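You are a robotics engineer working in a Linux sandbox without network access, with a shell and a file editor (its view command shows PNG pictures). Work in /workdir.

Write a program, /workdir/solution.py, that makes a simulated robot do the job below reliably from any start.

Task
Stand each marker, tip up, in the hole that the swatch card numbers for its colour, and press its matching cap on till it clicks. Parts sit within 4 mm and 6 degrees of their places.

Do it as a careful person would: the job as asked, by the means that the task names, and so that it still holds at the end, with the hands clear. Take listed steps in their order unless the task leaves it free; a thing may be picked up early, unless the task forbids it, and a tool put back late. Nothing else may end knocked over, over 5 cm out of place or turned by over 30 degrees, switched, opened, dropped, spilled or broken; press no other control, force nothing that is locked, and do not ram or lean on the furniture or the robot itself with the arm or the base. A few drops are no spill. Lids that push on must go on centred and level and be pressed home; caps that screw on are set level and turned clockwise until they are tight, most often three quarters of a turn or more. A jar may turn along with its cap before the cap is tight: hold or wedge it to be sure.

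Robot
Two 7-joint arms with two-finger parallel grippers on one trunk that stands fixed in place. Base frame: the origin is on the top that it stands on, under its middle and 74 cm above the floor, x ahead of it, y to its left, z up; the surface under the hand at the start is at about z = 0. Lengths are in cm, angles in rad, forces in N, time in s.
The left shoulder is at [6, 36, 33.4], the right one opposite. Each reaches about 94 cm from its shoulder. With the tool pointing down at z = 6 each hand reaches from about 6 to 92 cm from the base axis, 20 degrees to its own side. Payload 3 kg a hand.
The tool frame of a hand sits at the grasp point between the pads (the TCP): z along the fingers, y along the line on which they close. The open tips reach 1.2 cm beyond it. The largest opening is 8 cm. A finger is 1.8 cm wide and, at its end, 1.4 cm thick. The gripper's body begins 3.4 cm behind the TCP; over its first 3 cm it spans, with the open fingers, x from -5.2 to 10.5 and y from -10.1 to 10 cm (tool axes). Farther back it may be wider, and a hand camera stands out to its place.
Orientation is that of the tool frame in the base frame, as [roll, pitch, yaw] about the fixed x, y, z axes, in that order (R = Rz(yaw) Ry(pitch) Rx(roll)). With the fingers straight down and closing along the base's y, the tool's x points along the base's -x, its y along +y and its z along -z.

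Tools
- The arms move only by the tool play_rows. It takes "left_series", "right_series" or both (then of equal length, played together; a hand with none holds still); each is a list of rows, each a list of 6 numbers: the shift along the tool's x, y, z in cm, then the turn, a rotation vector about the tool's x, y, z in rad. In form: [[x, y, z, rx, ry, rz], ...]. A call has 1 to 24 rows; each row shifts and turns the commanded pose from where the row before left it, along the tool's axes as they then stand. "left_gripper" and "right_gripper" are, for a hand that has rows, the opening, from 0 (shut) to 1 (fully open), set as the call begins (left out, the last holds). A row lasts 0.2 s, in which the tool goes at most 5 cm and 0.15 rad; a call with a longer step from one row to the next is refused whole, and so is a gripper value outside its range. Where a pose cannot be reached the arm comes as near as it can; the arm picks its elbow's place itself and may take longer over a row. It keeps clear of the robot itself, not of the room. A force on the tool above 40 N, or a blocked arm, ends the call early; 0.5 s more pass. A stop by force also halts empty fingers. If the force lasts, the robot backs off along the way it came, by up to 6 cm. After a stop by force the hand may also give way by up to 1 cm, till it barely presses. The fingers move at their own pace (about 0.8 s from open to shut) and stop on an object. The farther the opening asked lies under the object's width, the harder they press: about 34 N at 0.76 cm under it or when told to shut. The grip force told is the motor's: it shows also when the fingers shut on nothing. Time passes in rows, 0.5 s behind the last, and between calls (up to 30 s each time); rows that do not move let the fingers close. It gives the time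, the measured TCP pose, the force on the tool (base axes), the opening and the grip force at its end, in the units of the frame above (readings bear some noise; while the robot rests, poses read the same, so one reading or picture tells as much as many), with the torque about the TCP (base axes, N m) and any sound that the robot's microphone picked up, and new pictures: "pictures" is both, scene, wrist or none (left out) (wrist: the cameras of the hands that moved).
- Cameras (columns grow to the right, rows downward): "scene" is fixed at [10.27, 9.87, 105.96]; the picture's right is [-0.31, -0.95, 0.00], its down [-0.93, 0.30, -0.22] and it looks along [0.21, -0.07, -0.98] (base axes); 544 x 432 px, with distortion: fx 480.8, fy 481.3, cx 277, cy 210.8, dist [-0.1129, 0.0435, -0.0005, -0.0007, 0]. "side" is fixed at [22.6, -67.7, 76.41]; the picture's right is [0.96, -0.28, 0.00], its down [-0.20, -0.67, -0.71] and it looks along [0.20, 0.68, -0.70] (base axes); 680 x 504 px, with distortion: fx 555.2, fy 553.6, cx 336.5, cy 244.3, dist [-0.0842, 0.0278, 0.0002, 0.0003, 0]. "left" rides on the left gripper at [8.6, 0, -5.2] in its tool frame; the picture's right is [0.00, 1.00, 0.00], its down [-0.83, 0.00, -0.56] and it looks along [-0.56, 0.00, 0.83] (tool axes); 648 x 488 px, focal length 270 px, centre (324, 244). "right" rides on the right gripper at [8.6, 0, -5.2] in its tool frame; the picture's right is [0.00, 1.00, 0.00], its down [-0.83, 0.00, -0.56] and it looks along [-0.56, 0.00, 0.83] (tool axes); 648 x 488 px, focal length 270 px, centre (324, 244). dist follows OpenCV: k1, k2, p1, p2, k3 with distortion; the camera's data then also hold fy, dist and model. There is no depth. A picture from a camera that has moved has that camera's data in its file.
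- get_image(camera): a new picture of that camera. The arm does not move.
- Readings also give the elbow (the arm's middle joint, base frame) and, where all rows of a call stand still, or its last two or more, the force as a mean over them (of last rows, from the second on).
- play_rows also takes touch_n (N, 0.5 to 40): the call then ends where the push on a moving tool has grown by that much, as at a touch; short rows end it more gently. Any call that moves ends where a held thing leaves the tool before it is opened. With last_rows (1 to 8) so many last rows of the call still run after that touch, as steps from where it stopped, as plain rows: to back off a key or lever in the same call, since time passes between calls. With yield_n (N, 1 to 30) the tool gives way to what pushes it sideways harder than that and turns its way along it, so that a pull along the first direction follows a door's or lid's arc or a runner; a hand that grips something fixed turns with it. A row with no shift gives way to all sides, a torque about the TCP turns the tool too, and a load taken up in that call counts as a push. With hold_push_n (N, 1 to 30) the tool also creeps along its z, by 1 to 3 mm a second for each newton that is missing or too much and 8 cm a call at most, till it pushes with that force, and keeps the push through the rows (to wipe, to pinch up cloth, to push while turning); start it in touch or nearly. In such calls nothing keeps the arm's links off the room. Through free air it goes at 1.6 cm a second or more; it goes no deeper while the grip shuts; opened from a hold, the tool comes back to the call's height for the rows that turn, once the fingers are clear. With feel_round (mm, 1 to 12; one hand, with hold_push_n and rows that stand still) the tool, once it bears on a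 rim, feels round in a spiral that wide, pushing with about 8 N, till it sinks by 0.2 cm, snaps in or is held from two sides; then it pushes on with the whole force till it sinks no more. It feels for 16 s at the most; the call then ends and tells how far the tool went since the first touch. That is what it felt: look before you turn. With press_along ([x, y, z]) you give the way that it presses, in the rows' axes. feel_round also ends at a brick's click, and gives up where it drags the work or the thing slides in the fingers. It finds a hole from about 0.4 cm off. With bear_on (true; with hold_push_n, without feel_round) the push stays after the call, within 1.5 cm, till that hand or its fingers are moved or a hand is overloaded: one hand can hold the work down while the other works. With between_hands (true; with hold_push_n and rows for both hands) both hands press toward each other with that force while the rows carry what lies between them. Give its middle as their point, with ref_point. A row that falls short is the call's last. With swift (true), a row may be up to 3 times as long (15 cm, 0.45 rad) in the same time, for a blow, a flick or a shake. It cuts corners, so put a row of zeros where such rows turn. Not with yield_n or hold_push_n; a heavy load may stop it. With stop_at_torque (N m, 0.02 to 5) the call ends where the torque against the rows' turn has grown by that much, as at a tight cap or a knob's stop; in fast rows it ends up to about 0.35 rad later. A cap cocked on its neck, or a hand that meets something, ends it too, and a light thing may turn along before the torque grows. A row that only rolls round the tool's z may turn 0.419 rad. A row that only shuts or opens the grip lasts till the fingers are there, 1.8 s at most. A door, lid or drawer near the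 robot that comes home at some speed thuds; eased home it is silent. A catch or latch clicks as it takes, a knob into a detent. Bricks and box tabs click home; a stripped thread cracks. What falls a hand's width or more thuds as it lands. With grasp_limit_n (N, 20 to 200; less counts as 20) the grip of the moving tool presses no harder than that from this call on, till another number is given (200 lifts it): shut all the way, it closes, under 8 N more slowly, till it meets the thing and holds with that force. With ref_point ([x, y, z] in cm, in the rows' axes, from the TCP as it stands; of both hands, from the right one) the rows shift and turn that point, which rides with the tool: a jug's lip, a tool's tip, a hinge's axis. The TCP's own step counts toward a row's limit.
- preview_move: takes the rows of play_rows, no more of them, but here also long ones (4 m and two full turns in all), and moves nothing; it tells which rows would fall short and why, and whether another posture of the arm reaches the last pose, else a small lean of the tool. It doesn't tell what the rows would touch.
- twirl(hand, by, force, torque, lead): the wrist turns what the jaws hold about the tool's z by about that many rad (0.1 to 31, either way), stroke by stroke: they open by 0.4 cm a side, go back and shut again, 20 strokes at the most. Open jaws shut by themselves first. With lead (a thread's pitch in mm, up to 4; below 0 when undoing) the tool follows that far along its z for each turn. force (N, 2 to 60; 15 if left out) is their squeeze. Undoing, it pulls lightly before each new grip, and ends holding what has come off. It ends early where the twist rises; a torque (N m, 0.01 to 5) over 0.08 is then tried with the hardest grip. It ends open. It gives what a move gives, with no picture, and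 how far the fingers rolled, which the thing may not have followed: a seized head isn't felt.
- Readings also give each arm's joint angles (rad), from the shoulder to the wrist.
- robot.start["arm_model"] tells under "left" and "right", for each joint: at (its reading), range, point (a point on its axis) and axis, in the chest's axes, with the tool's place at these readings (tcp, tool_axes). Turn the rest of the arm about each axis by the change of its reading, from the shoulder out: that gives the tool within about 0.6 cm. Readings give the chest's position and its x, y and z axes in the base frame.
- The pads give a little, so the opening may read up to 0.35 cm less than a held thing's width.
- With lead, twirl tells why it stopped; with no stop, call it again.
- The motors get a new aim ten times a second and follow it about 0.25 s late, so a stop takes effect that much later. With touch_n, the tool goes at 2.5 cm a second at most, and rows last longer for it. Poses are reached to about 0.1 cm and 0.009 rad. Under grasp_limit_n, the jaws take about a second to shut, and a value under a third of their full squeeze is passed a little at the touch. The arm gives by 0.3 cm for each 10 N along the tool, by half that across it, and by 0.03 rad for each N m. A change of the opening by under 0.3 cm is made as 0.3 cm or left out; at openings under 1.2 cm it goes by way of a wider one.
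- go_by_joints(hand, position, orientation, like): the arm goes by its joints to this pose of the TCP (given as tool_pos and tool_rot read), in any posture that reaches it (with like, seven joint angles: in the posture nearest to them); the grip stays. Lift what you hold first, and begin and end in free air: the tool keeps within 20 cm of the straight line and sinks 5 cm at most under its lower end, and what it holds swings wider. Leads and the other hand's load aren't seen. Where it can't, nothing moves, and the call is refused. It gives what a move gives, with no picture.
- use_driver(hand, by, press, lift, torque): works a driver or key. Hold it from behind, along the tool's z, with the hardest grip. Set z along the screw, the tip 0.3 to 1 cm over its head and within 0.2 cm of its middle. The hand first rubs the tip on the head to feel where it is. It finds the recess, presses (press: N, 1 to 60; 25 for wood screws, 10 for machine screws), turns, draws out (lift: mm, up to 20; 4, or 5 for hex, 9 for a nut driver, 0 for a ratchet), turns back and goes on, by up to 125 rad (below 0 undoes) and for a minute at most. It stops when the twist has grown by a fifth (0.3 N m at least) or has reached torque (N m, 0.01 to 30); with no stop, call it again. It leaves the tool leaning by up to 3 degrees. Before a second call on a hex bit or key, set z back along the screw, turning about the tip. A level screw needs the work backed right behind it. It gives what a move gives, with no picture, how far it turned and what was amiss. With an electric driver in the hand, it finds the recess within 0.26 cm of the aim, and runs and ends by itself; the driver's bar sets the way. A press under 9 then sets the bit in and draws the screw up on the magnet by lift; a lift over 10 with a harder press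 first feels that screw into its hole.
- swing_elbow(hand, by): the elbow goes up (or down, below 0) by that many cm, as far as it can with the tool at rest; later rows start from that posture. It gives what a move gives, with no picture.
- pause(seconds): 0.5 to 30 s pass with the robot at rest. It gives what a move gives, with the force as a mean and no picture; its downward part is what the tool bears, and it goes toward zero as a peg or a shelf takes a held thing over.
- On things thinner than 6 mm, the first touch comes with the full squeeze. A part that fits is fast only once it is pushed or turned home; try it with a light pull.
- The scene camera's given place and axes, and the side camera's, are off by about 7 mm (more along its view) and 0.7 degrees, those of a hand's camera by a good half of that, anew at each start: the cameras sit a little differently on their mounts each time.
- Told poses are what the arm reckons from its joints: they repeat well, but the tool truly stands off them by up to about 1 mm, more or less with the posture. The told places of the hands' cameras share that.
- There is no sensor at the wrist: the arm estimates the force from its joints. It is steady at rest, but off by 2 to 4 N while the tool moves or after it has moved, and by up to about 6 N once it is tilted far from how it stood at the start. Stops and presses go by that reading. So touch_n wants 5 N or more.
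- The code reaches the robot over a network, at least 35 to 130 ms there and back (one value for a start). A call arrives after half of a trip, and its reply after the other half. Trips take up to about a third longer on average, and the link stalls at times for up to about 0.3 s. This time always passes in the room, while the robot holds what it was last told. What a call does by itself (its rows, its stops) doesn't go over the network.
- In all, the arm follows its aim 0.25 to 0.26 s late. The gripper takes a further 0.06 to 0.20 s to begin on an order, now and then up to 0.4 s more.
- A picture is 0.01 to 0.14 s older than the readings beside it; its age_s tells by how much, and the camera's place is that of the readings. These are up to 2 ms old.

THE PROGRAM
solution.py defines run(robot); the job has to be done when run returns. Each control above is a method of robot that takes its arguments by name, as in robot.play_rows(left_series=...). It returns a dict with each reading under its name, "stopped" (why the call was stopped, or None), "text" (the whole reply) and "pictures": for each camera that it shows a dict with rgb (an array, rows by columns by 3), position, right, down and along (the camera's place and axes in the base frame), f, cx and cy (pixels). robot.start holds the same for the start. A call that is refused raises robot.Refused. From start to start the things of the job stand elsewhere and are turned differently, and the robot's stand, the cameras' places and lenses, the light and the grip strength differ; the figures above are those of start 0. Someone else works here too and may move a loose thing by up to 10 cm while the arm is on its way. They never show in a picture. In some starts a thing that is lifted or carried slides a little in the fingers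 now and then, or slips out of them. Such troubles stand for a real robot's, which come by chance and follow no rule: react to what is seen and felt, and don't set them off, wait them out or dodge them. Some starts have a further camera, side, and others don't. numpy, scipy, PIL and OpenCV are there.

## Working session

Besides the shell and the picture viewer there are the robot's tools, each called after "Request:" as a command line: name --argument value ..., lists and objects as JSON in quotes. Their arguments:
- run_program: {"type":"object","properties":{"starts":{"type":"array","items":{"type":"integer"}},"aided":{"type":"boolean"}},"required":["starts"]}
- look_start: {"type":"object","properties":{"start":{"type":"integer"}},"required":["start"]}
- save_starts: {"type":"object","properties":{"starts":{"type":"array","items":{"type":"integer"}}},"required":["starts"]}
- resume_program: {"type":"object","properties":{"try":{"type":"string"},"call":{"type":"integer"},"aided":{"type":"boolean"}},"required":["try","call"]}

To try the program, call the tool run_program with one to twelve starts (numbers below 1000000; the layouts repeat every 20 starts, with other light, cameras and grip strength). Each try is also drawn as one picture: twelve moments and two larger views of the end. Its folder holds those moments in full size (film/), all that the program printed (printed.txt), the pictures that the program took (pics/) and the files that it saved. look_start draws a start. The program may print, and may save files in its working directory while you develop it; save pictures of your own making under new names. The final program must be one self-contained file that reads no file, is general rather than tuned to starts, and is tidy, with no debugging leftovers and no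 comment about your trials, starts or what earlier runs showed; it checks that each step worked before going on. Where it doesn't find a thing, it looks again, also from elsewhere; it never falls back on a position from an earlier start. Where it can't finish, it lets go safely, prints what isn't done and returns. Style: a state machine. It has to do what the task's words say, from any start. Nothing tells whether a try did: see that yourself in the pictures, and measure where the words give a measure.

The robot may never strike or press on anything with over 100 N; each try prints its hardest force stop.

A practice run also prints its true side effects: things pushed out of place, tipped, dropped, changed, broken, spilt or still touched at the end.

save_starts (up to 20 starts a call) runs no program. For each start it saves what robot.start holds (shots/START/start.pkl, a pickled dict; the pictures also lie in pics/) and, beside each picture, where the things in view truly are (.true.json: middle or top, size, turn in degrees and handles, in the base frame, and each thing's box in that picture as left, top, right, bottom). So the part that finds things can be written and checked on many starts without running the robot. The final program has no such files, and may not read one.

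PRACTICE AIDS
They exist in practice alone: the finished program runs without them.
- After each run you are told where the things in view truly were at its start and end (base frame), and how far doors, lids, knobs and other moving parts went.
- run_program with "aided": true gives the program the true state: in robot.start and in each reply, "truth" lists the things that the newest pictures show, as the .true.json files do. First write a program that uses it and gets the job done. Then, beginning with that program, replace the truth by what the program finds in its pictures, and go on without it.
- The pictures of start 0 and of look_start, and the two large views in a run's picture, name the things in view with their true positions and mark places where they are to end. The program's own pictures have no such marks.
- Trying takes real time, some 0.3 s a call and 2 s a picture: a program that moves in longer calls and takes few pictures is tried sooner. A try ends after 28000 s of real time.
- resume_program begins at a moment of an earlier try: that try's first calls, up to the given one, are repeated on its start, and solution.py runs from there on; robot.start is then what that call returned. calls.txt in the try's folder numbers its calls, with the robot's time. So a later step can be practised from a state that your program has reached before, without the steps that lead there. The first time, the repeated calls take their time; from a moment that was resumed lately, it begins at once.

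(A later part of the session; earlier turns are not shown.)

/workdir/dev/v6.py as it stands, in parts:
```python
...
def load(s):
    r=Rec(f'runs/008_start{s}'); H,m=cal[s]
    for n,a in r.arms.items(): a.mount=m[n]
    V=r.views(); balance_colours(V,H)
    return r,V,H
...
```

Request:
run_program --starts '[60,62,65,67,68,69,71,73,74,75,76,79]' --aided false

```text
start 60: the program ran to its end; ended at 1015 s after 566 calls; force stops 0; side effects: none; picture: runs/013_start60/film.png
truly, at the start (base frame, cm): broad marker middle [31.6, 19.5, 2.5], turned 90.0 degrees; broad marker middle [31.6, -16.0, 2.5], turned 90.0 degrees; broad marker middle [31.6, -25.0, 2.5], turned 90.0 degrees; broad marker middle [31.6, 28.5, 2.5], turned 90.0 degrees; broad marker middle [31.6, -20.5, 2.5], turned 90.0 degrees; broad marker middle [31.6, 15.0, 2.5], turned 90.0 degrees; broad marker middle [31.6, -29.5, 2.5], turned 90.0 degrees; broad marker middle [31.6, 24.0, 2.5], turned 90.0 degrees; marker cap middle [46.7, -17.5, 1.8], turned -137.0 degrees; marker cap middle [47.3, 21.6, 1.8], turned -18.0 degrees; marker cap middle [43.4, -6.5, 1.8], turned -23.0 degrees; marker cap middle [47.4, -21.7, 1.8], turned -142.0 degrees; marker cap middle [42.4, 23.1, 1.8], turned -170.0 degrees; marker cap middle [43.6, 13.2, 1.8], turned 52.0 degrees; marker cap middle [47.6, -27.9, 1.8], turned -85.0 degrees; marker cap middle [46.5, -30.9, 1.8], turned 71.0 degrees
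truly, at the end (base frame, cm): broad marker middle [34.7, 6.6, 8.9], turned -90.0 degrees; broad marker middle [34.7, 1.9, 8.9], turned -90.0 degrees; broad marker middle [34.7, -3.0, 8.9], turned -89.0 degrees; broad marker middle [34.6, -7.7, 8.9], turned -90.0 degrees; broad marker middle [29.6, 6.7, 8.9], turned -90.0 degrees; broad marker middle [29.7, 1.9, 8.9], turned -90.0 degrees; broad marker middle [29.8, -3.0, 8.9], turned -90.0 degrees; broad marker middle [29.7, -7.8, 8.9], turned -90.0 degrees; marker cap middle [34.7, 6.6, 14.8], turned 15.0 degrees; marker cap middle [34.7, 1.9, 14.8], turned 15.0 degrees; marker cap middle [34.7, -3.0, 14.8], turned 15.0 degrees; marker cap middle [34.6, -7.7, 14.8], turned 15.0 degrees; marker cap middle [29.6, 6.7, 14.8], turned 15.0 degrees; marker cap middle [29.7, 1.9, 14.8], turned 15.0 degrees; marker cap middle [29.8, -3.0, 14.8], turned 70.0 degrees; marker cap middle [29.7, -7.8, 14.8], turned 15.0 degrees

start 62: the program ran to its end; ended at 1030 s after 583 calls; force stops 0; side effects: none; picture: runs/013_start62/film.png
truly, at the start (base frame, cm): broad marker middle [26.6, 19.5, 2.5], turned 90.0 degrees; broad marker middle [26.7, -16.0, 2.5], turned 90.0 degrees; broad marker middle [26.7, -25.0, 2.5], turned 90.0 degrees; broad marker middle [26.6, 28.5, 2.5], turned 90.0 degrees; broad marker middle [26.7, -20.5, 2.5], turned 90.0 degrees; broad marker middle [26.6, 15.0, 2.5], turned 90.0 degrees; broad marker middle [26.7, -29.5, 2.5], turned 90.0 degrees; broad marker middle [26.6, 24.0, 2.5], turned 90.0 degrees; marker cap middle [41.4, -14.5, 1.8], turned -137.0 degrees; marker cap middle [34.5, 10.9, 1.8], turned 178.0 degrees; marker cap middle [45.5, 19.9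, 1.8], turned -47.0 degrees; marker cap middle [40.8, -5.1, 1.8], turned 166.0 degrees; marker cap middle [36.6, 32.0, 1.8], turned -123.0 degrees; marker cap middle [45.9, 29.7, 1.8], turned 87.0 degrees; marker cap middle [41.5, -23.5, 1.8], turned -126.0 degrees; marker cap middle [41.2, 5.3, 1.8], turned -71.0 degrees
truly, at the end (base frame, cm): broad marker middle [29.6, 6.7, 8.9], turned -90.0 degrees; broad marker middle [29.6, 1.9, 8.9], turned -90.0 degrees; broad marker middle [29.7, -2.8, 8.9], turned -91.0 degrees; broad marker middle [29.6, -7.8, 8.9], turned -90.0 degrees; broad marker middle [24.7, 6.7, 8.9], turned -91.0 degrees; broad marker middle [24.7, 1.9, 8.9], turned -90.0 degrees; broad marker middle [24.6, -2.9, 8.9], turned -91.0 degrees; broad marker middle [24.8, -7.7, 8.9], turned -90.0 degrees; marker cap middle [29.6, 6.7, 14.8], turned 15.0 degrees; marker cap middle [29.6, 1.9, 14.8], turned 15.0 degrees; marker cap middle [29.7, -2.8, 14.8], turned 15.0 degrees; marker cap middle [29.6, -7.7, 14.8], turned 15.0 degrees; marker cap middle [24.7, 6.7, 14.8], turned 15.0 degrees; marker cap middle [24.7, 1.9, 14.8], turned 15.0 degrees; marker cap middle [24.6, -2.9, 14.8], turned 10.0 degrees; marker cap middle [24.8, -7.7, 14.8], turned 15.0 degrees

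start 65: the program ran to its end; ended at 1016 s after 592 calls; force stops 0; side effects: none; picture: runs/013_start65/film.png
truly, at the start (base frame, cm): broad marker middle [26.6, 24.5, 2.5], turned 90.0 degrees; broad marker middle [26.7, -11.0, 2.5], turned 90.0 degrees; broad marker middle [26.7, -20.0, 2.5], turned 90.0 degrees; broad marker middle [26.6, 33.5, 2.5], turned 90.0 degrees; broad marker middle [26.7, -15.5, 2.5], turned 90.0 degrees; broad marker middle [26.6, 20.0, 2.5], turned 90.0 degrees; broad marker middle [26.7, -24.5, 2.5], turned 90.0 degrees; broad marker middle [26.6, 29.0, 2.5], turned 90.0 degrees; marker cap middle [44.7, 2.3, 1.8], turned 179.0 degrees; marker cap middle [44.8, 35.3, 1.8], turned -33.0 degrees; marker cap middle [42.9, 28.9, 1.8], turned 156.0 degrees; marker cap middle [46.3, -17.1, 1.8], turned -115.0 degrees; marker cap middle [42.8, 20.9, 1.8], turned -104.0 degrees; marker cap middle [36.1, -3.9, 1.8], turned -173.0 degrees; marker cap middle [46.6, -11.0, 1.8], turned 4.0 degrees; marker cap middle [45.0, 10.7, 1.8], turned 56.0 degrees
truly, at the end (base frame, cm): broad marker middle [29.7, 11.7, 8.9], turned -89.0 degrees; broad marker middle [29.8, 7.0, 8.9], turned -60.0 degrees; broad marker middle [29.8, 2.1, 8.9], turned -90.0 degrees; broad marker middle [29.7, -2.7, 8.9], turned -89.0 degrees; broad marker middle [24.7, 11.7, 8.9], turned -90.0 degrees; broad marker middle [24.7, 6.9, 8.9], turned -90.0 degrees; broad marker middle [24.7, 2.2, 8.9], turned -89.0 degrees; broad marker middle [24.6, -2.7, 8.9], turned -82.0 degrees; marker cap middle [29.7, 11.7, 14.8], turned 15.0 degrees; marker cap middle [29.8, 7.0, 14.8], turned 15.0 degrees; marker cap middle [29.8, 2.1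, 14.8], turned 15.0 degrees; marker cap middle [29.7, -2.7, 14.8], turned 15.0 degrees; marker cap middle [24.7, 11.7, 14.8], turned 7.0 degrees; marker cap middle [24.7, 6.9, 14.8], turned 15.0 degrees; marker cap middle [24.7, 2.2, 14.8], turned 15.0 degrees; marker cap middle [24.6, -2.7, 14.8], turned 14.0 degrees

start 67: the program ran to its end; ended at 1239 s after 666 calls; force stops 0; side effects: none; picture: runs/013_start67/film.png
truly, at the start (base frame, cm): broad marker middle [31.6, 9.5, 2.5], turned 90.0 degrees; broad marker middle [31.7, -26.0, 2.5], turned 90.0 degrees; broad marker middle [31.7, -35.0, 2.5], turned 90.0 degrees; broad marker middle [31.6, 18.5, 2.5], turned 90.0 degrees; broad marker middle [31.7, -30.5, 2.5], turned 90.0 degrees; broad marker middle [31.6, 5.0, 2.5], turned 90.0 degrees; broad marker middle [31.7, -39.5, 2.5], turned 90.0 degrees; broad marker middle [31.6, 14.0, 2.5], turned 90.0 degrees; marker cap middle [51.8, -12.1, 1.8], turned 20.0 degrees; marker cap middle [51.6, 20.2, 1.8], turned -38.0 degrees; marker cap middle [50.4, 1.8, 1.8], turned 2.0 degrees; marker cap middle [53.6, -43.7, 1.4], turned -62.0 degrees; marker cap middle [46.7, 2.1, 1.8], turned 92.0 degrees; marker cap middle [42.1, -16.5, 1.8], turned 126.0 degrees; marker cap middle [47.7, -37.4, 1.8], turned -62.0 degrees; marker cap middle [45.5, -11.2, 1.8], turned -96.0 degrees
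truly, at the end (base frame, cm): broad marker middle [34.7, -3.3, 8.9], turned -90.0 degrees; broad marker middle [34.7, -8.1, 8.9], turned -90.0 degrees; broad marker middle [34.7, -12.9, 8.9], turned -90.0 degrees; broad marker middle [34.6, -17.7, 8.9], turned -91.0 degrees; broad marker middle [29.7, -3.2, 8.9], turned -90.0 degrees; broad marker middle [29.6, -8.1, 8.9], turned -90.0 degrees; broad marker middle [29.6, -13.0, 8.9], turned -90.0 degrees; broad marker middle [29.8, -17.7, 8.9], turned -90.0 degrees; marker cap middle [34.7, -3.3, 14.8], turned 15.0 degrees; marker cap middle [34.7, -8.1, 14.8], turned 15.0 degrees; marker cap middle [34.7, -12.9, 14.8], turned 13.0 degrees; marker cap middle [34.6, -17.7, 14.8], turned 87.0 degrees; marker cap middle [29.7, -3.2, 14.8], turned 15.0 degrees; marker cap middle [42.1, -31.0, 1.8], turned 0.0 degrees; marker cap middle [29.6, -12.9, 14.8], turned 15.0 degrees; marker cap middle [29.8, -17.7, 14.8], turned 15.0 degrees
Not done: the cap of hue 1 degrees is not in its place.

start 68: the program ran to its end; ended at 1337 s after 757 calls; force stops 0; side effects: none; picture: runs/013_start68/film.png
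truly, at the start (base frame, cm): broad marker middle [26.6, 19.5, 2.5], turned 90.0 degrees; broad marker middle [26.6, -16.0, 2.5], turned 90.0 degrees; broad marker middle [26.6, -25.0, 2.5], turned 90.0 degrees; broad marker middle [26.6, 28.5, 2.5], turned 90.0 degrees; broad marker middle [26.6, -20.5, 2.5], turned 90.0 degrees; broad marker middle [26.6, 15.0, 2.5], turned 90.0 degrees; broad marker middle [26.6, -29.5, 2.5], turned 90.0 degrees; broad marker middle [26.6, 24.0, 2.5], turned 90.0 degrees; marker cap middle [45.6, -18.3, 1.8], turned 79.0 degrees; marker cap middle [42.1, 28.8, 1.8], turned -96.0 degrees; marker cap middle [36.3, 31.6, 1.8], turned -127.0 degrees; marker cap middle [44.9, -13.8, 1.8], turned -147.0 degrees; marker cap middle [43.2, 36.6, 0.7], turned -30.0 degrees; marker cap middle [35.0, 1.4, 1.8], turned -147.0 degrees; marker cap middle [42.6, -30.8, 1.8], turned -4.0 degrees; marker cap middle [43.2, -4.0, 1.8], turned 10.0 degrees
truly, at the end (base frame, cm): broad marker middle [29.7, 6.7, 8.9], turned -90.0 degrees; broad marker middle [29.8, 1.9, 8.9], turned -89.0 degrees; broad marker middle [29.7, -2.9, 8.9], turned -90.0 degrees; broad marker middle [29.5, -7.8, 8.9], turned -90.0 degrees; broad marker middle [24.7, 6.6, 8.9], turned -56.0 degrees; broad marker middle [24.6, 1.9, 8.9], turned -90.0 degrees; broad marker middle [24.7, -2.9, 8.9], turned -90.0 degrees; broad marker middle [24.6, -7.7, 8.9], turned -120.0 degrees; marker cap middle [29.7, 6.7, 14.8], turned 15.0 degrees; marker cap middle [29.8, 1.9, 14.8], turned -20.0 degrees; marker cap middle [29.7, -2.9, 14.8], turned 15.0 degrees; marker cap middle [29.5, -7.8, 14.8], turned 15.0 degrees; marker cap middle [24.7, 6.6, 14.8], turned -116.0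 degrees; marker cap middle [24.6, 1.9, 14.8], turned 46.0 degrees; marker cap middle [24.7, -2.9, 14.8], turned 15.0 degrees; marker cap middle [24.6, -7.7, 14.8], turned 15.0 degrees

start 69: the program ran to its end; ended at 1081 s after 609 calls; force stops 0; side effects: none; picture: runs/013_start69/film.png
truly, at the start (base frame, cm): broad marker middle [26.6, 19.5, 2.5], turned 90.0 degrees; broad marker middle [26.6, -16.0, 2.5], turned 90.0 degrees; broad marker middle [26.6, -25.0, 2.5], turned 90.0 degrees; broad marker middle [26.6, 28.5, 2.5], turned 90.0 degrees; broad marker middle [26.6, -20.5, 2.5], turned 90.0 degrees; broad marker middle [26.6, 15.0, 2.5], turned 90.0 degrees; broad marker middle [26.6, -29.5, 2.5], turned 90.0 degrees; broad marker middle [26.6, 24.0, 2.5], turned 90.0 degrees; marker cap middle [46.8, 6.2, 1.8], turned 27.0 degrees; marker cap middle [46.4, 15.8, 1.8], turned 177.0 degrees; marker cap middle [42.5, 22.6, 1.8], turned 77.0 degrees; marker cap middle [44.9, -29.6, 1.8], turned 71.0 degrees; marker cap middle [43.3, 18.2, 1.8], turned -136.0 degrees; marker cap middle [48.0, 30.7, 1.6], turned -3.0 degrees; marker cap middle [41.3, -4.8, 1.8], turned -86.0 degrees; marker cap middle [45.9, -0.3, 1.8], turned -124.0 degrees
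truly, at the end (base frame, cm): broad marker middle [29.8, 6.7, 8.9], turned -90.0 degrees; broad marker middle [29.8, 1.9, 8.9], turned -90.0 degrees; broad marker middle [29.7, -2.8, 8.9], turned -90.0 degrees; broad marker middle [29.7, -7.7, 8.9], turned -90.0 degrees; broad marker middle [24.7, 6.7, 8.9], turned -90.0 degrees; broad marker middle [24.6, 2.0, 8.9], turned -89.0 degrees; broad marker middle [24.7, -2.9, 8.9], turned -90.0 degrees; broad marker middle [24.6, -7.7, 8.9], turned -91.0 degrees; marker cap middle [29.8, 6.7, 14.8], turned -22.0 degrees; marker cap middle [29.8, 1.9, 14.8], turned -15.0 degrees; marker cap middle [29.7, -2.9, 14.8], turned 16.0 degrees; marker cap middle [29.7, -7.7, 14.8], turned 15.0 degrees; marker cap middle [24.7, 6.7, 14.8], turned 15.0 degrees; marker cap middle [24.6, 2.0, 14.8], turned 46.0 degrees; marker cap middle [24.7, -2.9, 14.8], turned 15.0 degrees; marker cap middle [24.6, -7.7, 14.8], turned 24.0 degrees

start 71: the program ran to its end; ended at 1125 s after 640 calls; force stops 0; side effects: none; picture: runs/013_start71/film.png
truly, at the start (base frame, cm): broad marker middle [31.6, 19.5, 2.5], turned 90.0 degrees; broad marker middle [31.6, -16.0, 2.5], turned 90.0 degrees; broad marker middle [31.6, -25.0, 2.5], turned 90.0 degrees; broad marker middle [31.6, 28.5, 2.5], turned 90.0 degrees; broad marker middle [31.6, -20.5, 2.5], turned 90.0 degrees; broad marker middle [31.6, 15.0, 2.5], turned 90.0 degrees; broad marker middle [31.6, -29.5, 2.5], turned 90.0 degrees; broad marker middle [31.6, 24.0, 2.5], turned 90.0 degrees; marker cap middle [50.3, -10.8, 1.8], turned -22.0 degrees; marker cap middle [49.8, 19.4, 1.8], turned 96.0 degrees; marker cap middle [47.3, 21.9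, 1.8], turned -89.0 degrees; marker cap middle [49.0, -29.9, 1.8], turned 131.0 degrees; marker cap middle [49.4, 26.5, 1.8], turned -138.0 degrees; marker cap middle [41.3, 32.0, 1.8], turned 158.0 degrees; marker cap middle [51.6, -6.8, 1.8], turned -83.0 degrees; marker cap middle [47.2, 0.5, 1.8], turned -75.0 degrees
truly, at the end (base frame, cm): broad marker middle [34.7, 6.7, 8.9], turned -90.0 degrees; broad marker middle [34.6, 1.9, 8.9], turned -90.0 degrees; broad marker middle [34.8, -2.8, 8.9], turned -90.0 degrees; broad marker middle [34.6, -7.7, 8.9], turned -90.0 degrees; broad marker middle [29.8, 6.7, 8.9], turned -90.0 degrees; broad marker middle [29.8, 1.9, 8.9], turned -90.0 degrees; broad marker middle [29.8, -2.9, 8.9], turned -90.0 degrees; broad marker middle [29.7, -7.7, 8.9], turned -90.0 degrees; marker cap middle [34.7, 6.7, 14.8], turned -125.0 degrees; marker cap middle [34.6, 1.9, 14.8], turned 15.0 degrees; marker cap middle [34.8, -2.9, 14.8], turned 10.0 degrees; marker cap middle [34.6, -7.7, 14.8], turned 15.0 degrees; marker cap middle [29.8, 6.7, 14.8], turned 15.0 degrees; marker cap middle [29.8, 1.9, 14.8], turned 15.0 degrees; marker cap middle [29.8, -2.9, 14.8], turned 46.0 degrees; marker cap middle [29.7, -7.7, 14.8], turned 16.0 degrees

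start 73: the program ran to its end; ended at 1118 s after 608 calls; force stops 0; side effects: none; picture: runs/013_start73/film.png
truly, at the start (base frame, cm): broad marker middle [26.6, 14.5, 2.5], turned 90.0 degrees; broad marker middle [26.6, -21.0, 2.5], turned 90.0 degrees; broad marker middle [26.6, -30.0, 2.5], turned 90.0 degrees; broad marker middle [26.6, 23.5, 2.5], turned 90.0 degrees; broad marker middle [26.6, -25.5, 2.5], turned 90.0 degrees; broad marker middle [26.6, 10.0, 2.5], turned 90.0 degrees; broad marker middle [26.6, -34.5, 2.5], turned 90.0 degrees; broad marker middle [26.6, 19.0, 2.5], turned 90.0 degrees; marker cap middle [40.2, -36.1, 1.8], turned -77.0 degrees; marker cap middle [40.4, 10.1, 1.8], turned -3.0 degrees; marker cap middle [43.4, 15.5, 1.8], turned -178.0 degrees; marker cap middle [46.3, -6.0, 1.8], turned 169.0 degrees; marker cap middle [30.5, 27.9, 1.8], turned -5.0 degrees; marker cap middle [37.2, -12.4, 1.8], turned -107.0 degrees; marker cap middle [41.8, 2.3, 1.8], turned 170.0 degrees; marker cap middle [44.2, -10.4, 1.8], turned -75.0 degrees
truly, at the end (base frame, cm): broad marker middle [29.5, 1.7, 8.9], turned -57.0 degrees; broad marker middle [29.6, -3.1, 8.9], turned -90.0 degrees; broad marker middle [29.7, -7.9, 8.9], turned -90.0 degrees; broad marker middle [29.5, -12.8, 8.9], turned -110.0 degrees; broad marker middle [24.6, 1.7, 8.9], turned -90.0 degrees; broad marker middle [24.6, -3.2, 8.9], turned -90.0 degrees; broad marker middle [24.7, -8.0, 8.9], turned -101.0 degrees; broad marker middle [24.7, -12.7, 8.9], turned -56.0 degrees; marker cap middle [29.5, 1.7, 14.8], turned 12.0 degrees; marker cap middle [29.6, -3.1, 14.8], turned 14.0 degrees; marker cap middle [29.7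, -7.9, 14.8], turned 15.0 degrees; marker cap middle [29.5, -12.8, 14.8], turned 18.0 degrees; marker cap middle [24.6, 1.7, 14.8], turned 15.0 degrees; marker cap middle [24.6, -3.2, 14.8], turned 16.0 degrees; marker cap middle [24.7, -8.0, 14.8], turned 15.0 degrees; marker cap middle [24.7, -12.7, 14.8], turned 15.0 degrees

start 74: the program ran to its end; ended at 1002 s after 578 calls; force stops 0; side effects: none; picture: runs/013_start74/film.png
truly, at the start (base frame, cm): broad marker middle [26.6, 19.5, 2.5], turned 90.0 degrees; broad marker middle [26.6, -16.0, 2.5], turned 90.0 degrees; broad marker middle [26.6, -25.0, 2.5], turned 90.0 degrees; broad marker middle [26.6, 28.5, 2.5], turned 90.0 degrees; broad marker middle [26.6, -20.5, 2.5], turned 90.0 degrees; broad marker middle [26.6, 15.0, 2.5], turned 90.0 degrees; broad marker middle [26.6, -29.5, 2.5], turned 90.0 degrees; broad marker middle [26.6, 24.0, 2.5], turned 90.0 degrees; marker cap middle [46.3, -18.2, 1.8], turned -124.0 degrees; marker cap middle [41.2, 16.9, 1.8], turned -178.0 degrees; marker cap middle [44.6, 38.2, 0.7], turned 43.0 degrees; marker cap middle [43.3, -10.0, 1.8], turned -172.0 degrees; marker cap middle [38.5, 6.0, 1.8], turned -143.0 degrees; marker cap middle [37.2, 17.2, 1.8], turned 52.0 degrees; marker cap middle [45.6, -13.8, 1.8], turned 102.0 degrees; marker cap middle [42.0, -24.7, 1.8], turned -69.0 degrees
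truly, at the end (base frame, cm): broad marker middle [29.7, 6.7, 8.9], turned -90.0 degrees; broad marker middle [29.8, 1.9, 8.9], turned -90.0 degrees; broad marker middle [29.8, -2.9, 8.9], turned -90.0 degrees; broad marker middle [29.6, -7.8, 8.9], turned -90.0 degrees; broad marker middle [24.6, 6.7, 8.9], turned -90.0 degrees; broad marker middle [24.6, 1.9, 8.9], turned -90.0 degrees; broad marker middle [24.7, -3.0, 8.9], turned -90.0 degrees; broad marker middle [24.8, -7.7, 8.9], turned -90.0 degrees; marker cap middle [29.7, 6.7, 14.8], turned 17.0 degrees; marker cap middle [29.8, 1.9, 14.8], turned 19.0 degrees; marker cap middle [29.8, -2.9, 14.8], turned -12.0 degrees; marker cap middle [29.6, -7.8, 14.8], turned 14.0 degrees; marker cap middle [24.6, 6.7, 14.8], turned 13.0 degrees; marker cap middle [24.6, 1.9, 14.8], turned -1.0 degrees; marker cap middle [24.7, -3.0, 14.8], turned 15.0 degrees; marker cap middle [24.8, -7.7, 14.8], turned 15.0 degrees

start 75: the program ran to its end; ended at 1068 s after 592 calls; force stops 0; side effects: none; picture: runs/013_start75/film.png
truly, at the start (base frame, cm): broad marker middle [26.6, 24.5, 2.5], turned 90.0 degrees; broad marker middle [26.6, -11.0, 2.5], turned 90.0 degrees; broad marker middle [26.6, -20.0, 2.5], turned 90.0 degrees; broad marker middle [26.6, 33.5, 2.5], turned 90.0 degrees; broad marker middle [26.6, -15.5, 2.5], turned 90.0 degrees; broad marker middle [26.6, 20.0, 2.5], turned 90.0 degrees; broad marker middle [26.6, -24.5, 2.5], turned 90.0 degrees; broad marker middle [26.6, 29.0, 2.5], turned 90.0 degrees; marker cap middle [44.5, 9.6, 1.8], turned 41.0 degrees; marker cap middle [34.4, 11.6, 1.8], turned 59.0 degrees; marker cap middle [42.5, 19.9, 1.8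], turned 136.0 degrees; marker cap middle [40.8, 2.7, 1.8], turned 3.0 degrees; marker cap middle [47.5, 41.5, 0.7], turned -124.0 degrees; marker cap middle [38.8, 36.4, 1.8], turned -127.0 degrees; marker cap middle [41.9, -6.2, 1.8], turned -157.0 degrees; marker cap middle [43.2, -22.6, 1.8], turned 104.0 degrees
truly, at the end (base frame, cm): broad marker middle [29.7, 11.6, 8.9], turned -90.0 degrees; broad marker middle [29.7, 6.8, 8.9], turned -80.0 degrees; broad marker middle [29.8, 2.1, 8.9], turned -90.0 degrees; broad marker middle [29.8, -2.8, 8.9], turned -89.0 degrees; broad marker middle [24.8, 11.7, 8.9], turned -91.0 degrees; broad marker middle [24.7, 6.9, 8.9], turned -90.0 degrees; broad marker middle [24.7, 2.0, 8.9], turned -141.0 degrees; broad marker middle [24.8, -2.7, 8.9], turned -90.0 degrees; marker cap middle [29.7, 11.6, 14.8], turned 15.0 degrees; marker cap middle [29.7, 6.8, 14.8], turned -18.0 degrees; marker cap middle [29.8, 2.1, 14.8], turned 18.0 degrees; marker cap middle [29.8, -2.7, 14.8], turned 15.0 degrees; marker cap middle [24.8, 11.7, 14.8], turned -134.0 degrees; marker cap middle [24.7, 6.9, 14.8], turned 14.0 degrees; marker cap middle [24.7, 2.0, 14.8], turned 40.0 degrees; marker cap middle [24.8, -2.7, 14.8], turned 15.0 degrees

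start 76: the program ran to its end; ended at 990 s after 559 calls; force stops 1, the hardest at 40 N; side effects: none; picture: runs/013_start76/film.png
truly, at the start (base frame, cm): broad marker middle [26.6, 19.5, 2.5], turned 90.0 degrees; broad marker middle [26.6, -16.0, 2.5], turned 90.0 degrees; broad marker middle [26.6, -25.0, 2.5], turned 90.0 degrees; broad marker middle [26.6, 28.5, 2.5], turned 90.0 degrees; broad marker middle [26.6, -20.5, 2.5], turned 90.0 degrees; broad marker middle [26.6, 15.0, 2.5], turned 90.0 degrees; broad marker middle [26.6, -29.5, 2.5], turned 90.0 degrees; broad marker middle [26.6, 24.0, 2.5], turned 90.0 degrees; marker cap middle [45.0, -1.6, 1.8], turned 102.0 degrees; marker cap middle [45.8, 33.6, 1.8], turned -146.0 degrees; marker cap middle [42.6, 19.8, 1.8], turned 74.0 degrees; marker cap middle [46.2, -30.5, 1.8], turned 76.0 degrees; marker cap middle [39.5, 35.8, 0.7], turned 111.0 degrees; marker cap middle [46.7, 24.6, 1.8], turned -98.0 degrees; marker cap middle [45.1, 7.5, 1.8], turned 126.0 degrees; marker cap middle [41.3, 3.7, 1.8], turned 130.0 degrees
truly, at the end (base frame, cm): broad marker middle [29.7, 6.6, 8.9], turned -90.0 degrees; broad marker middle [29.8, 1.9, 8.9], turned -90.0 degrees; broad marker middle [29.8, -2.9, 8.9], turned -90.0 degrees; broad marker middle [29.7, -7.7, 8.9], turned -90.0 degrees; broad marker middle [24.8, 6.6, 8.9], turned -90.0 degrees; broad marker middle [24.7, 1.9, 8.9], turned -90.0 degrees; broad marker middle [24.8, -2.9, 8.9], turned -89.0 degrees; broad marker middle [24.7, -7.7, 8.9], turned -90.0 degrees; marker cap middle [29.7, 6.6, 14.8], turned 15.0 degrees; marker cap middle [29.8, 1.9, 14.8], turned 23.0 degrees; marker cap middle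 [29.8, -2.9, 14.8], turned 11.0 degrees; marker cap middle [29.7, -7.7, 14.8], turned 13.0 degrees; marker cap middle [24.8, 6.6, 14.8], turned -117.0 degrees; marker cap middle [24.7, 1.9, 14.8], turned 54.0 degrees; marker cap middle [24.8, -2.9, 14.8], turned 14.0 degrees; marker cap middle [24.7, -7.7, 14.8], turned 17.0 degrees

start 79: the program ran to its end; ended at 1227 s after 693 calls; force stops 0; side effects: none; picture: runs/013_start79/film.png
truly, at the start (base frame, cm): broad marker middle [31.6, 14.5, 2.5], turned 90.0 degrees; broad marker middle [31.6, -21.0, 2.5], turned 90.0 degrees; broad marker middle [31.6, -30.0, 2.5], turned 90.0 degrees; broad marker middle [31.6, 23.5, 2.5], turned 90.0 degrees; broad marker middle [31.6, -25.5, 2.5], turned 90.0 degrees; broad marker middle [31.6, 10.0, 2.5], turned 90.0 degrees; broad marker middle [31.6, -34.5, 2.5], turned 90.0 degrees; broad marker middle [31.6, 19.0, 2.5], turned 90.0 degrees; marker cap middle [46.3, 4.4, 1.8], turned 176.0 degrees; marker cap middle [50.2, 13.1, 1.8], turned -167.0 degrees; marker cap middle [29.6, 30.7, 0.7], turned 109.0 degrees; marker cap middle [53.4, -33.8, 1.4], turned -68.0 degrees; marker cap middle [39.8, 0.2, 1.8], turned 119.0 degrees; marker cap middle [35.0, 27.2, 1.8], turned -172.0 degrees; marker cap middle [45.8, -26.2, 1.8], turned 123.0 degrees; marker cap middle [50.4, 6.6, 1.8], turned 57.0 degrees
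truly, at the end (base frame, cm): broad marker middle [34.7, 1.8, 8.9], turned -90.0 degrees; broad marker middle [34.7, -3.2, 8.9], turned -90.0 degrees; broad marker middle [34.7, -7.9, 8.9], turned -90.0 degrees; broad marker middle [34.7, -12.7, 8.9], turned -58.0 degrees; broad marker middle [29.6, 1.7, 8.9], turned -90.0 degrees; broad marker middle [29.7, -3.0, 8.9], turned -60.0 degrees; broad marker middle [29.8, -8.0, 8.9], turned -78.0 degrees; broad marker middle [29.7, -12.7, 8.9], turned -153.0 degrees; marker cap middle [34.7, 1.8, 14.8], turned 15.0 degrees; marker cap middle [34.7, -3.2, 14.8], turned 15.0 degrees; marker cap middle [34.7, -7.9, 14.8], turned 74.0 degrees; marker cap middle [34.7, -12.7, 14.8], turned 45.0 degrees; marker cap middle [29.6, 1.7, 14.8], turned 87.0 degrees; marker cap middle [29.7, -3.0, 14.8], turned 13.0 degrees; marker cap middle [29.8, -8.0, 14.8], turned 15.0 degrees; marker cap middle [29.7, -12.7, 14.8], turned 22.0 degrees
```

```bash
cd /workdir && cp solution.py dev/solution_run013.py && cp -r src dev/src_v13 && ls runs/013_start67 && ls runs/013_start67/pics | wc -l && head -c 1500 runs/013_start67/calls.txt && echo ... && grep -n -i "stop" runs/013_start76/calls.txt | head
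```

```text
calls.txt
film
film.png
pics
printed.txt
solution.py
244
1 1.4 s play_rows
2 2.7 s play_rows
3 5.1 s play_rows
4 6.2 s go_by_joints
5 7.2 s play_rows
6 8.1 s play_rows
7 10.5 s play_rows
8 11.7 s go_by_joints
9 12.9 s play_rows
10 12.9 s get_image
11 14.2 s play_rows
12 16.5 s play_rows
13 17.5 s go_by_joints
14 18.4 s play_rows
15 18.5 s get_image
16 20.7 s play_rows
17 21.9 s go_by_joints
18 23.3 s play_rows
19 23.3 s get_image
20 25.5 s play_rows
21 26.6 s go_by_joints
22 27.9 s play_rows
23 27.9 s get_image
24 28.9 s play_rows
25 32.3 s play_rows
26 33.3 s go_by_joints
27 34.2 s play_rows
28 34.3 s get_image
29 35.3 s play_rows
30 38.2 s play_rows
31 39.4 s go_by_joints
32 40.3 s play_rows
33 40.4 s get_image
34 41.3 s play_rows
35 43.5 s play_rows
36 43.5 s get_image
37 45.1 s play_rows
38 49.3 s play_rows
39 51.9 s play_rows
40 53.5 s go_by_joints
41 54.5 s play_rows
42 55.4 s play_rows
43 55.5 s get_image
44 57.6 s play_rows
45 58.9 s go_by_joints
46 60.2 s play_rows
47 60.2 s get_image
48 62.4 s play_rows
49 63.6 s go_by_joints
50 64.9 s play_rows
51 65.0 s get_image
52 66.0 s play_rows
53 69.3 s play_rows
54 70.5 s go_by_joints
55 71.4 s play_rows
56 71.5 s get_image
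57 72.4 s play_rows
58 75.4 s play_rows
59 76.9 s go_by_joints
60 76.9 s get_image
61 77.9 s play_rows
62 80.1 s play_rows
63 80.1 s get_image
64 111.7 s play_rows
65 115.8 s play_rows
66 116.8 s go_by_joints
67 118.8 s play_rows
68 120.4 s go_by_joints
69 121.8 s play_rows
70 122.8 s go_by_joints
71 123.7 s play_rows
72 123.8 s get_image
73 126.6 s play_rows
...
```

View /workdir/runs/013_start67/film.png

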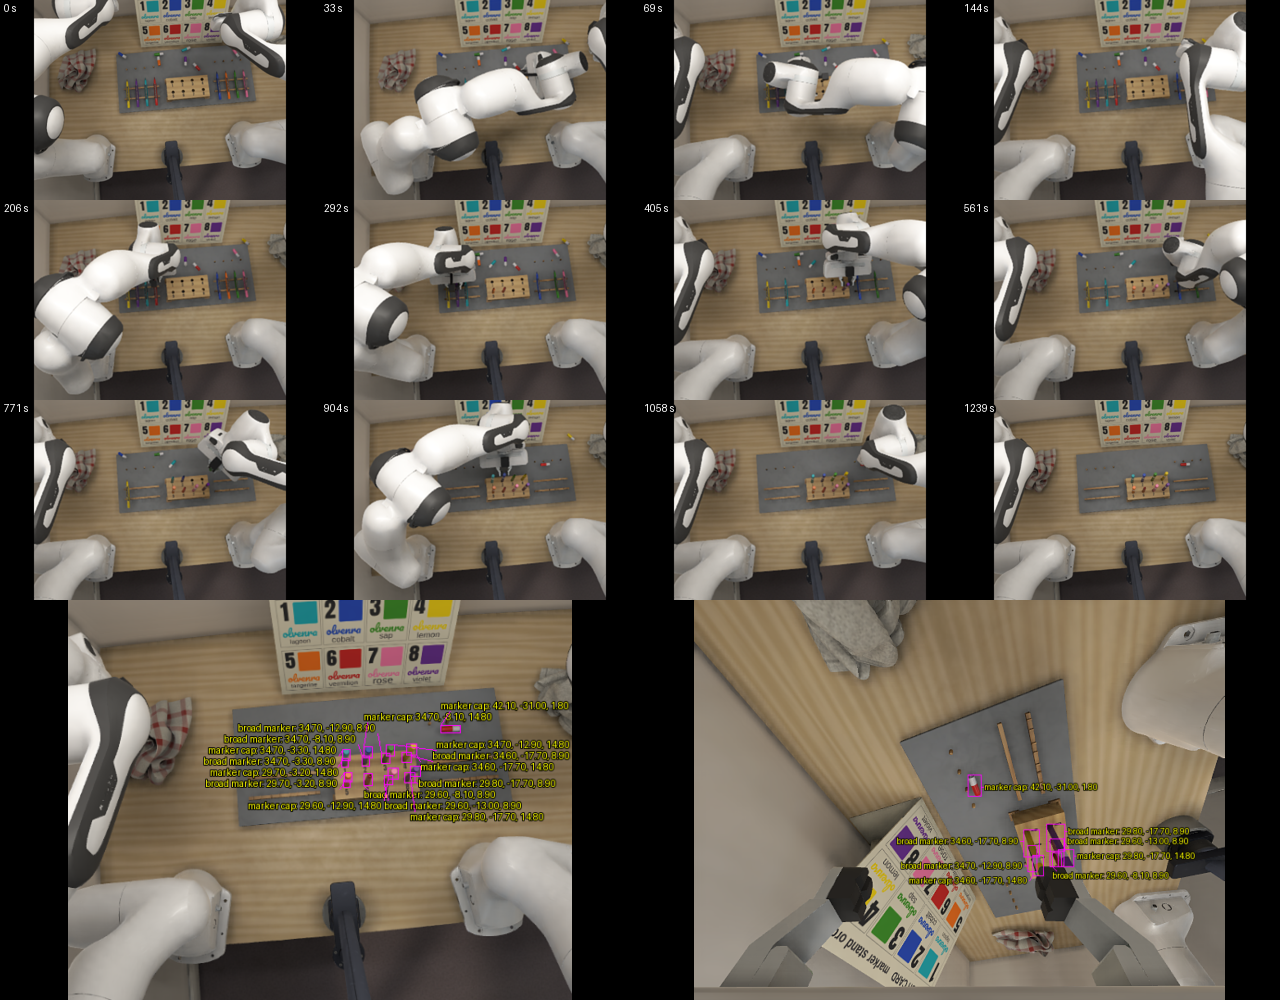

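```bash
cd /workdir && ls runs/013_start67/pics | head -8 && cat runs/013_start67/pics/$(ls runs/013_start67/pics | grep json | sed -n 20p) && echo && python3 - <<'E'
import glob,json,numpy as np,os
calls=[l.split() for l in open('/workdir/runs/013_start67/calls.txt')]
imgs=[c for c in calls if c[-1]=='get_image']
fs=sorted(glob.glob('/workdir/runs/013_start67/pics/*.json'))
fs=[f for f in fs if not os.path.basename(f).startswith('000')]
print(len(imgs),len(fs))
for c,f in zip(imgs,fs):
    d=json.load(open(f)); p=np.array(d['position']); a=np.array(d['along'])
    t=p+a*(2-p[2])/min(a[2],-.1)
    print(c[0],c[1],os.path.basename(f)[:-5],p.round(0),'->',t[:2].round(0))
E
```

```text
000_left.json
000_left.png
000_right.json
000_right.png
000_scene.json
000_scene.png
000_side.json
000_side.png
{"position": [23.53, -20.26, 32.96], "right": [0.5714, 0.8206, -0.0004], "down": [0.7374, -0.5133, 0.4391], "along": [0.3601, -0.2512, -0.8985], "f": 269.5, "cx": 324.0, "cy": 244.0, "age_s": 0.122}
118 118
10 12.9 012_left [44.  0. 42.] -> [47.  0.]
15 18.5 018_left [37. -2. 36.] -> [88. -2.]
19 23.3 023_left [37. 15. 31.] -> [44. 15.]
23 27.9 028_left [ 35. -10.  24.] -> [ 33. -10.]
28 34.3 034_left [ 32. -13.  24.] -> [ 32. -13.]
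33 40.4 040_left [43. -4. 20.] -> [ 25. -14.]
36 43.5 043_left [ 47. -10.  17.] -> [-101.  -10.]
43 55.5 052_right [ 37. -18.  36.] -> [ 88. -19.]
47 60.2 057_right [ 37. -35.  31.] -> [ 44. -35.]
51 65.0 062_right [ 35. -10.  24.] -> [ 33. -10.]
56 71.5 068_right [32. -8. 24.] -> [32. -8.]
60 76.9 073_right [ 43. -16.  20.] -> [25. -6.]
63 80.1 076_right [ 47. -10.  17.] -> [-101.  -10.]
72 123.8 087_left [25.  9. 25.] -> [35.  3.]
74 126.6 090_left [26.  1. 25.] -> [35.  7.]
87 147.9 105_right [ 24. -20.  33.] -> [ 36. -29.]
91 152.8 110_right [ 24. -32.  33.] -> [ 36. -23.]
101 176.4 122_left [ 43. -15.  12.] -> [ 54. -11.]
118 207.7 142_left [31.  5. 19.] -> [31.  5.]
127 224.1 152_left [40. -8. 17.] -> [-115.   -8.]
129 225.5 154_left [40. -8. 13.] -> [-71.  -8.]
134 233.4 160_left [40. -8. 14.] -> [-81.  -8.]
142 248.3 169_right [ 31. -30.  19.] -> [ 31. -30.]
153 268.0 181_right [40. -3. 17.] -> [-114.   -4.]
155 269.4 183_right [40. -3. 13.] -> [-72.  -4.]
160 278.3 189_right [40. -3. 14.] -> [-80.  -3.]
167 292.4 197_left [30. 14. 19.] -> [28. 14.]
178 311.2 209_left [ 40. -18.  16.] -> [-102.  -18.]
180 313.0 211_left [ 40. -18.  12.] -> [-59. -18.]
185 321.3 216_left [ 40. -18.  13.] -> [-68. -18.]
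193 335.7 225_right [ 30. -39.  19.] -> [ 28. -39.]
204 355.6 237_right [ 40. -13.  16.] -> [-101.  -13.]
206 357.1 239_right [ 40. -13.  12.] -> [-59. -13.]
211 365.1 245_right [ 40. -13.  13.] -> [-67. -13.]
217 376.2 251_right [ 42. -11.  18.] -> [ 43. -11.]
227 394.6 262_right [ 40. -18.  21.] -> [-146.  -17.]
229 396.0 264_right [ 40. -18.  16.] -> [-105.  -18.]
236 406.3 272_right [ 40. -18.  16.] -> [-97. -18.]
242 420.0 278_left [51.  2. 18.] -> [50.  2.]
250 432.8 287_left [40. -3. 20.] -> [-142.   -4.]
252 434.3 289_left [40. -3. 16.] -> [-98.  -4.]
259 444.8 296_left [40. -3. 15.] -> [-91.  -3.]
265 457.2 303_right [ 44. -40.  18.] -> [ 46. -38.]
276 475.3 315_right [ 39. -13.  20.] -> [-135.  -13.]
278 476.8 317_right [ 39. -13.  15.] -> [-93. -13.]
285 486.9 324_right [ 39. -13.  15.] -> [-85. -13.]
288 492.3 327_right [ 51. -10.  12.] -> [ 41. -17.]
303 518.3 343_right [ 42. -34.  19.] -> [ 42. -35.]
310 530.2 351_right [ 36. -27.  25.] -> [ 45. -33.]
312 533.1 353_right [ 36. -35.  25.] -> [ 45. -29.]
315 537.9 356_right [ 42. -34.  19.] -> [ 42. -35.]
322 549.4 363_right [ 36. -27.  25.] -> [ 45. -33.]
324 552.3 365_right [ 36. -35.  25.] -> [ 45. -29.]
327 556.8 368_right [ 42. -36.  18.] -> [ 42. -33.]
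334 568.7 376_right [ 36. -27.  25.] -> [ 45. -33.]
336 571.6 378_right [ 36. -35.  25.] -> [ 45. -29.]
339 576.2 381_right [ 41. -34.  19.] -> [ 41. -35.]
346 587.6 388_right [ 36. -27.  25.] -> [ 45. -33.]
348 590.4 391_right [ 36. -35.  25.] -> [ 45. -29.]
351 595.8 394_right [ 43. -33.  19.] -> [ 43. -35.]
358 608.3 401_right [ 36. -27.  25.] -> [ 45. -33.]
360 611.2 403_right [ 36. -35.  25.] -> [ 45. -29.]
363 616.1 406_right [ 42. -36.  18.] -> [ 42. -34.]
370 628.0 414_right [ 36. -27.  25.] -> [ 45. -33.]
372 630.8 416_right [ 36. -35.  24.] -> [ 45. -29.]
375 635.6 419_right [ 41. -34.  19.] -> [ 41. -35.]
382 647.4 426_right [ 36. -27.  25.] -> [ 45. -33.]
384 650.3 428_right [ 36. -35.  25.] -> [ 45. -29.]
387 655.1 432_right [ 43. -34.  19.] -> [ 43. -35.]
394 667.4 439_right [ 36. -27.  25.] -> [ 45. -33.]
396 670.3 441_right [ 36. -35.  25.] -> [ 45. -29.]
399 674.8 444_right [ 31. -26.  19.] -> [ 31. -26.]
409 692.9 455_right [45. -8. 17.] -> [-109.   -8.]
411 694.4 457_right [45. -8. 13.] -> [-67.  -8.]
416 702.7 462_right [45. -8. 14.] -> [-75.  -8.]
423 716.7 469_left [31. 10. 19.] -> [31. 10.]
432 733.0 479_left [45. -3. 17.] -> [-109.   -3.]
434 734.5 481_left [45. -3. 13.] -> [-66.  -3.]
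439 742.0 486_left [45. -3. 15.] -> [-82.  -3.]
448 757.9 495_right [ 30. -35.  20.] -> [ 28. -35.]
459 777.1 507_right [ 45. -13.  16.] -> [-97. -13.]
461 778.5 509_right [ 45. -13.  12.] -> [-53. -13.]
466 786.6 514_right [ 45. -13.  13.] -> [-62. -13.]
472 799.8 520_left [30. 19. 19.] -> [28. 19.]
482 817.7 531_left [ 45. -18.  16.] -> [-93. -17.]
484 819.5 533_left [ 45. -18.  12.] -> [-55. -18.]
489 827.7 538_left [ 45. -18.  13.] -> [-64. -17.]
494 837.1 543_left [42. -2. 18.] -> [43. -2.]
502 851.8 551_left [45. -3. 21.] -> [-142.   -3.]
504 853.2 553_left [45. -3. 16.] -> [-100.   -3.]
511 863.5 561_left [45. -3. 16.] -> [-91.  -3.]
516 875.0 566_left [50. 18. 19.] -> [49. 17.]
527 895.3 577_left [45. -8. 22.] -> [-151.   -8.]
529 896.7 579_left [45. -8. 17.] -> [-107.   -8.]
537 911.3 588_left [45. -8. 15.] -> [-83.  -8.]
543 922.2 594_left [42.  2. 14.] -> [50.  2.]
558 949.3 609_left [40.  2. 19.] -> [39.  2.]
567 965.8 619_left [ 45. -13.  22.] -> [-155.  -13.]
569 967.2 621_left [ 45. -13.  18.] -> [-112.  -13.]
576 977.8 628_left [ 45. -13.  17.] -> [-105.  -12.]
582 990.3 634_right [ 46. -45.  14.] -> [ 53. -43.]
585 994.0 637_right [ 47. -39.  24.] -> [ 56. -46.]
587 996.8 639_right [ 47. -48.  24.] -> [ 56. -42.]
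590 1000.4 642_right [ 53. -51.  16.] -> [ 55. -49.]
598 1015.3 651_right [ 44. -18.  20.] -> [-130.  -18.]
600 1016.8 653_right [ 44. -18.  15.] -> [-89. -18.]
607 1027.0 660_right [ 44. -18.  15.] -> [-82. -18.]
613 1039.1 666_left [44. -2. 28.] -> [ 19. -19.]
624 1055.1 677_right [ 36. -27.  25.] -> [ 45. -33.]
626 1058.0 680_right [ 36. -35.  25.] -> [ 45. -29.]
628 1090.8 682_right [ 36. -27.  25.] -> [ 45. -33.]
630 1093.7 684_right [ 36. -35.  25.] -> [ 45. -29.]
638 1135.6 693_left [44. -2. 28.] -> [ 20. -19.]
646 1149.9 701_right [ 36. -27.  25.] -> [ 45. -33.]
648 1152.8 703_right [ 36. -35.  25.] -> [ 45. -29.]
650 1185.6 706_right [ 36. -27.  25.] -> [ 45. -33.]
652 1188.5 708_right [ 36. -35.  25.] -> [ 45. -29.]
660 1230.6 716_left [44. -2. 28.] -> [ 20. -19.]
```

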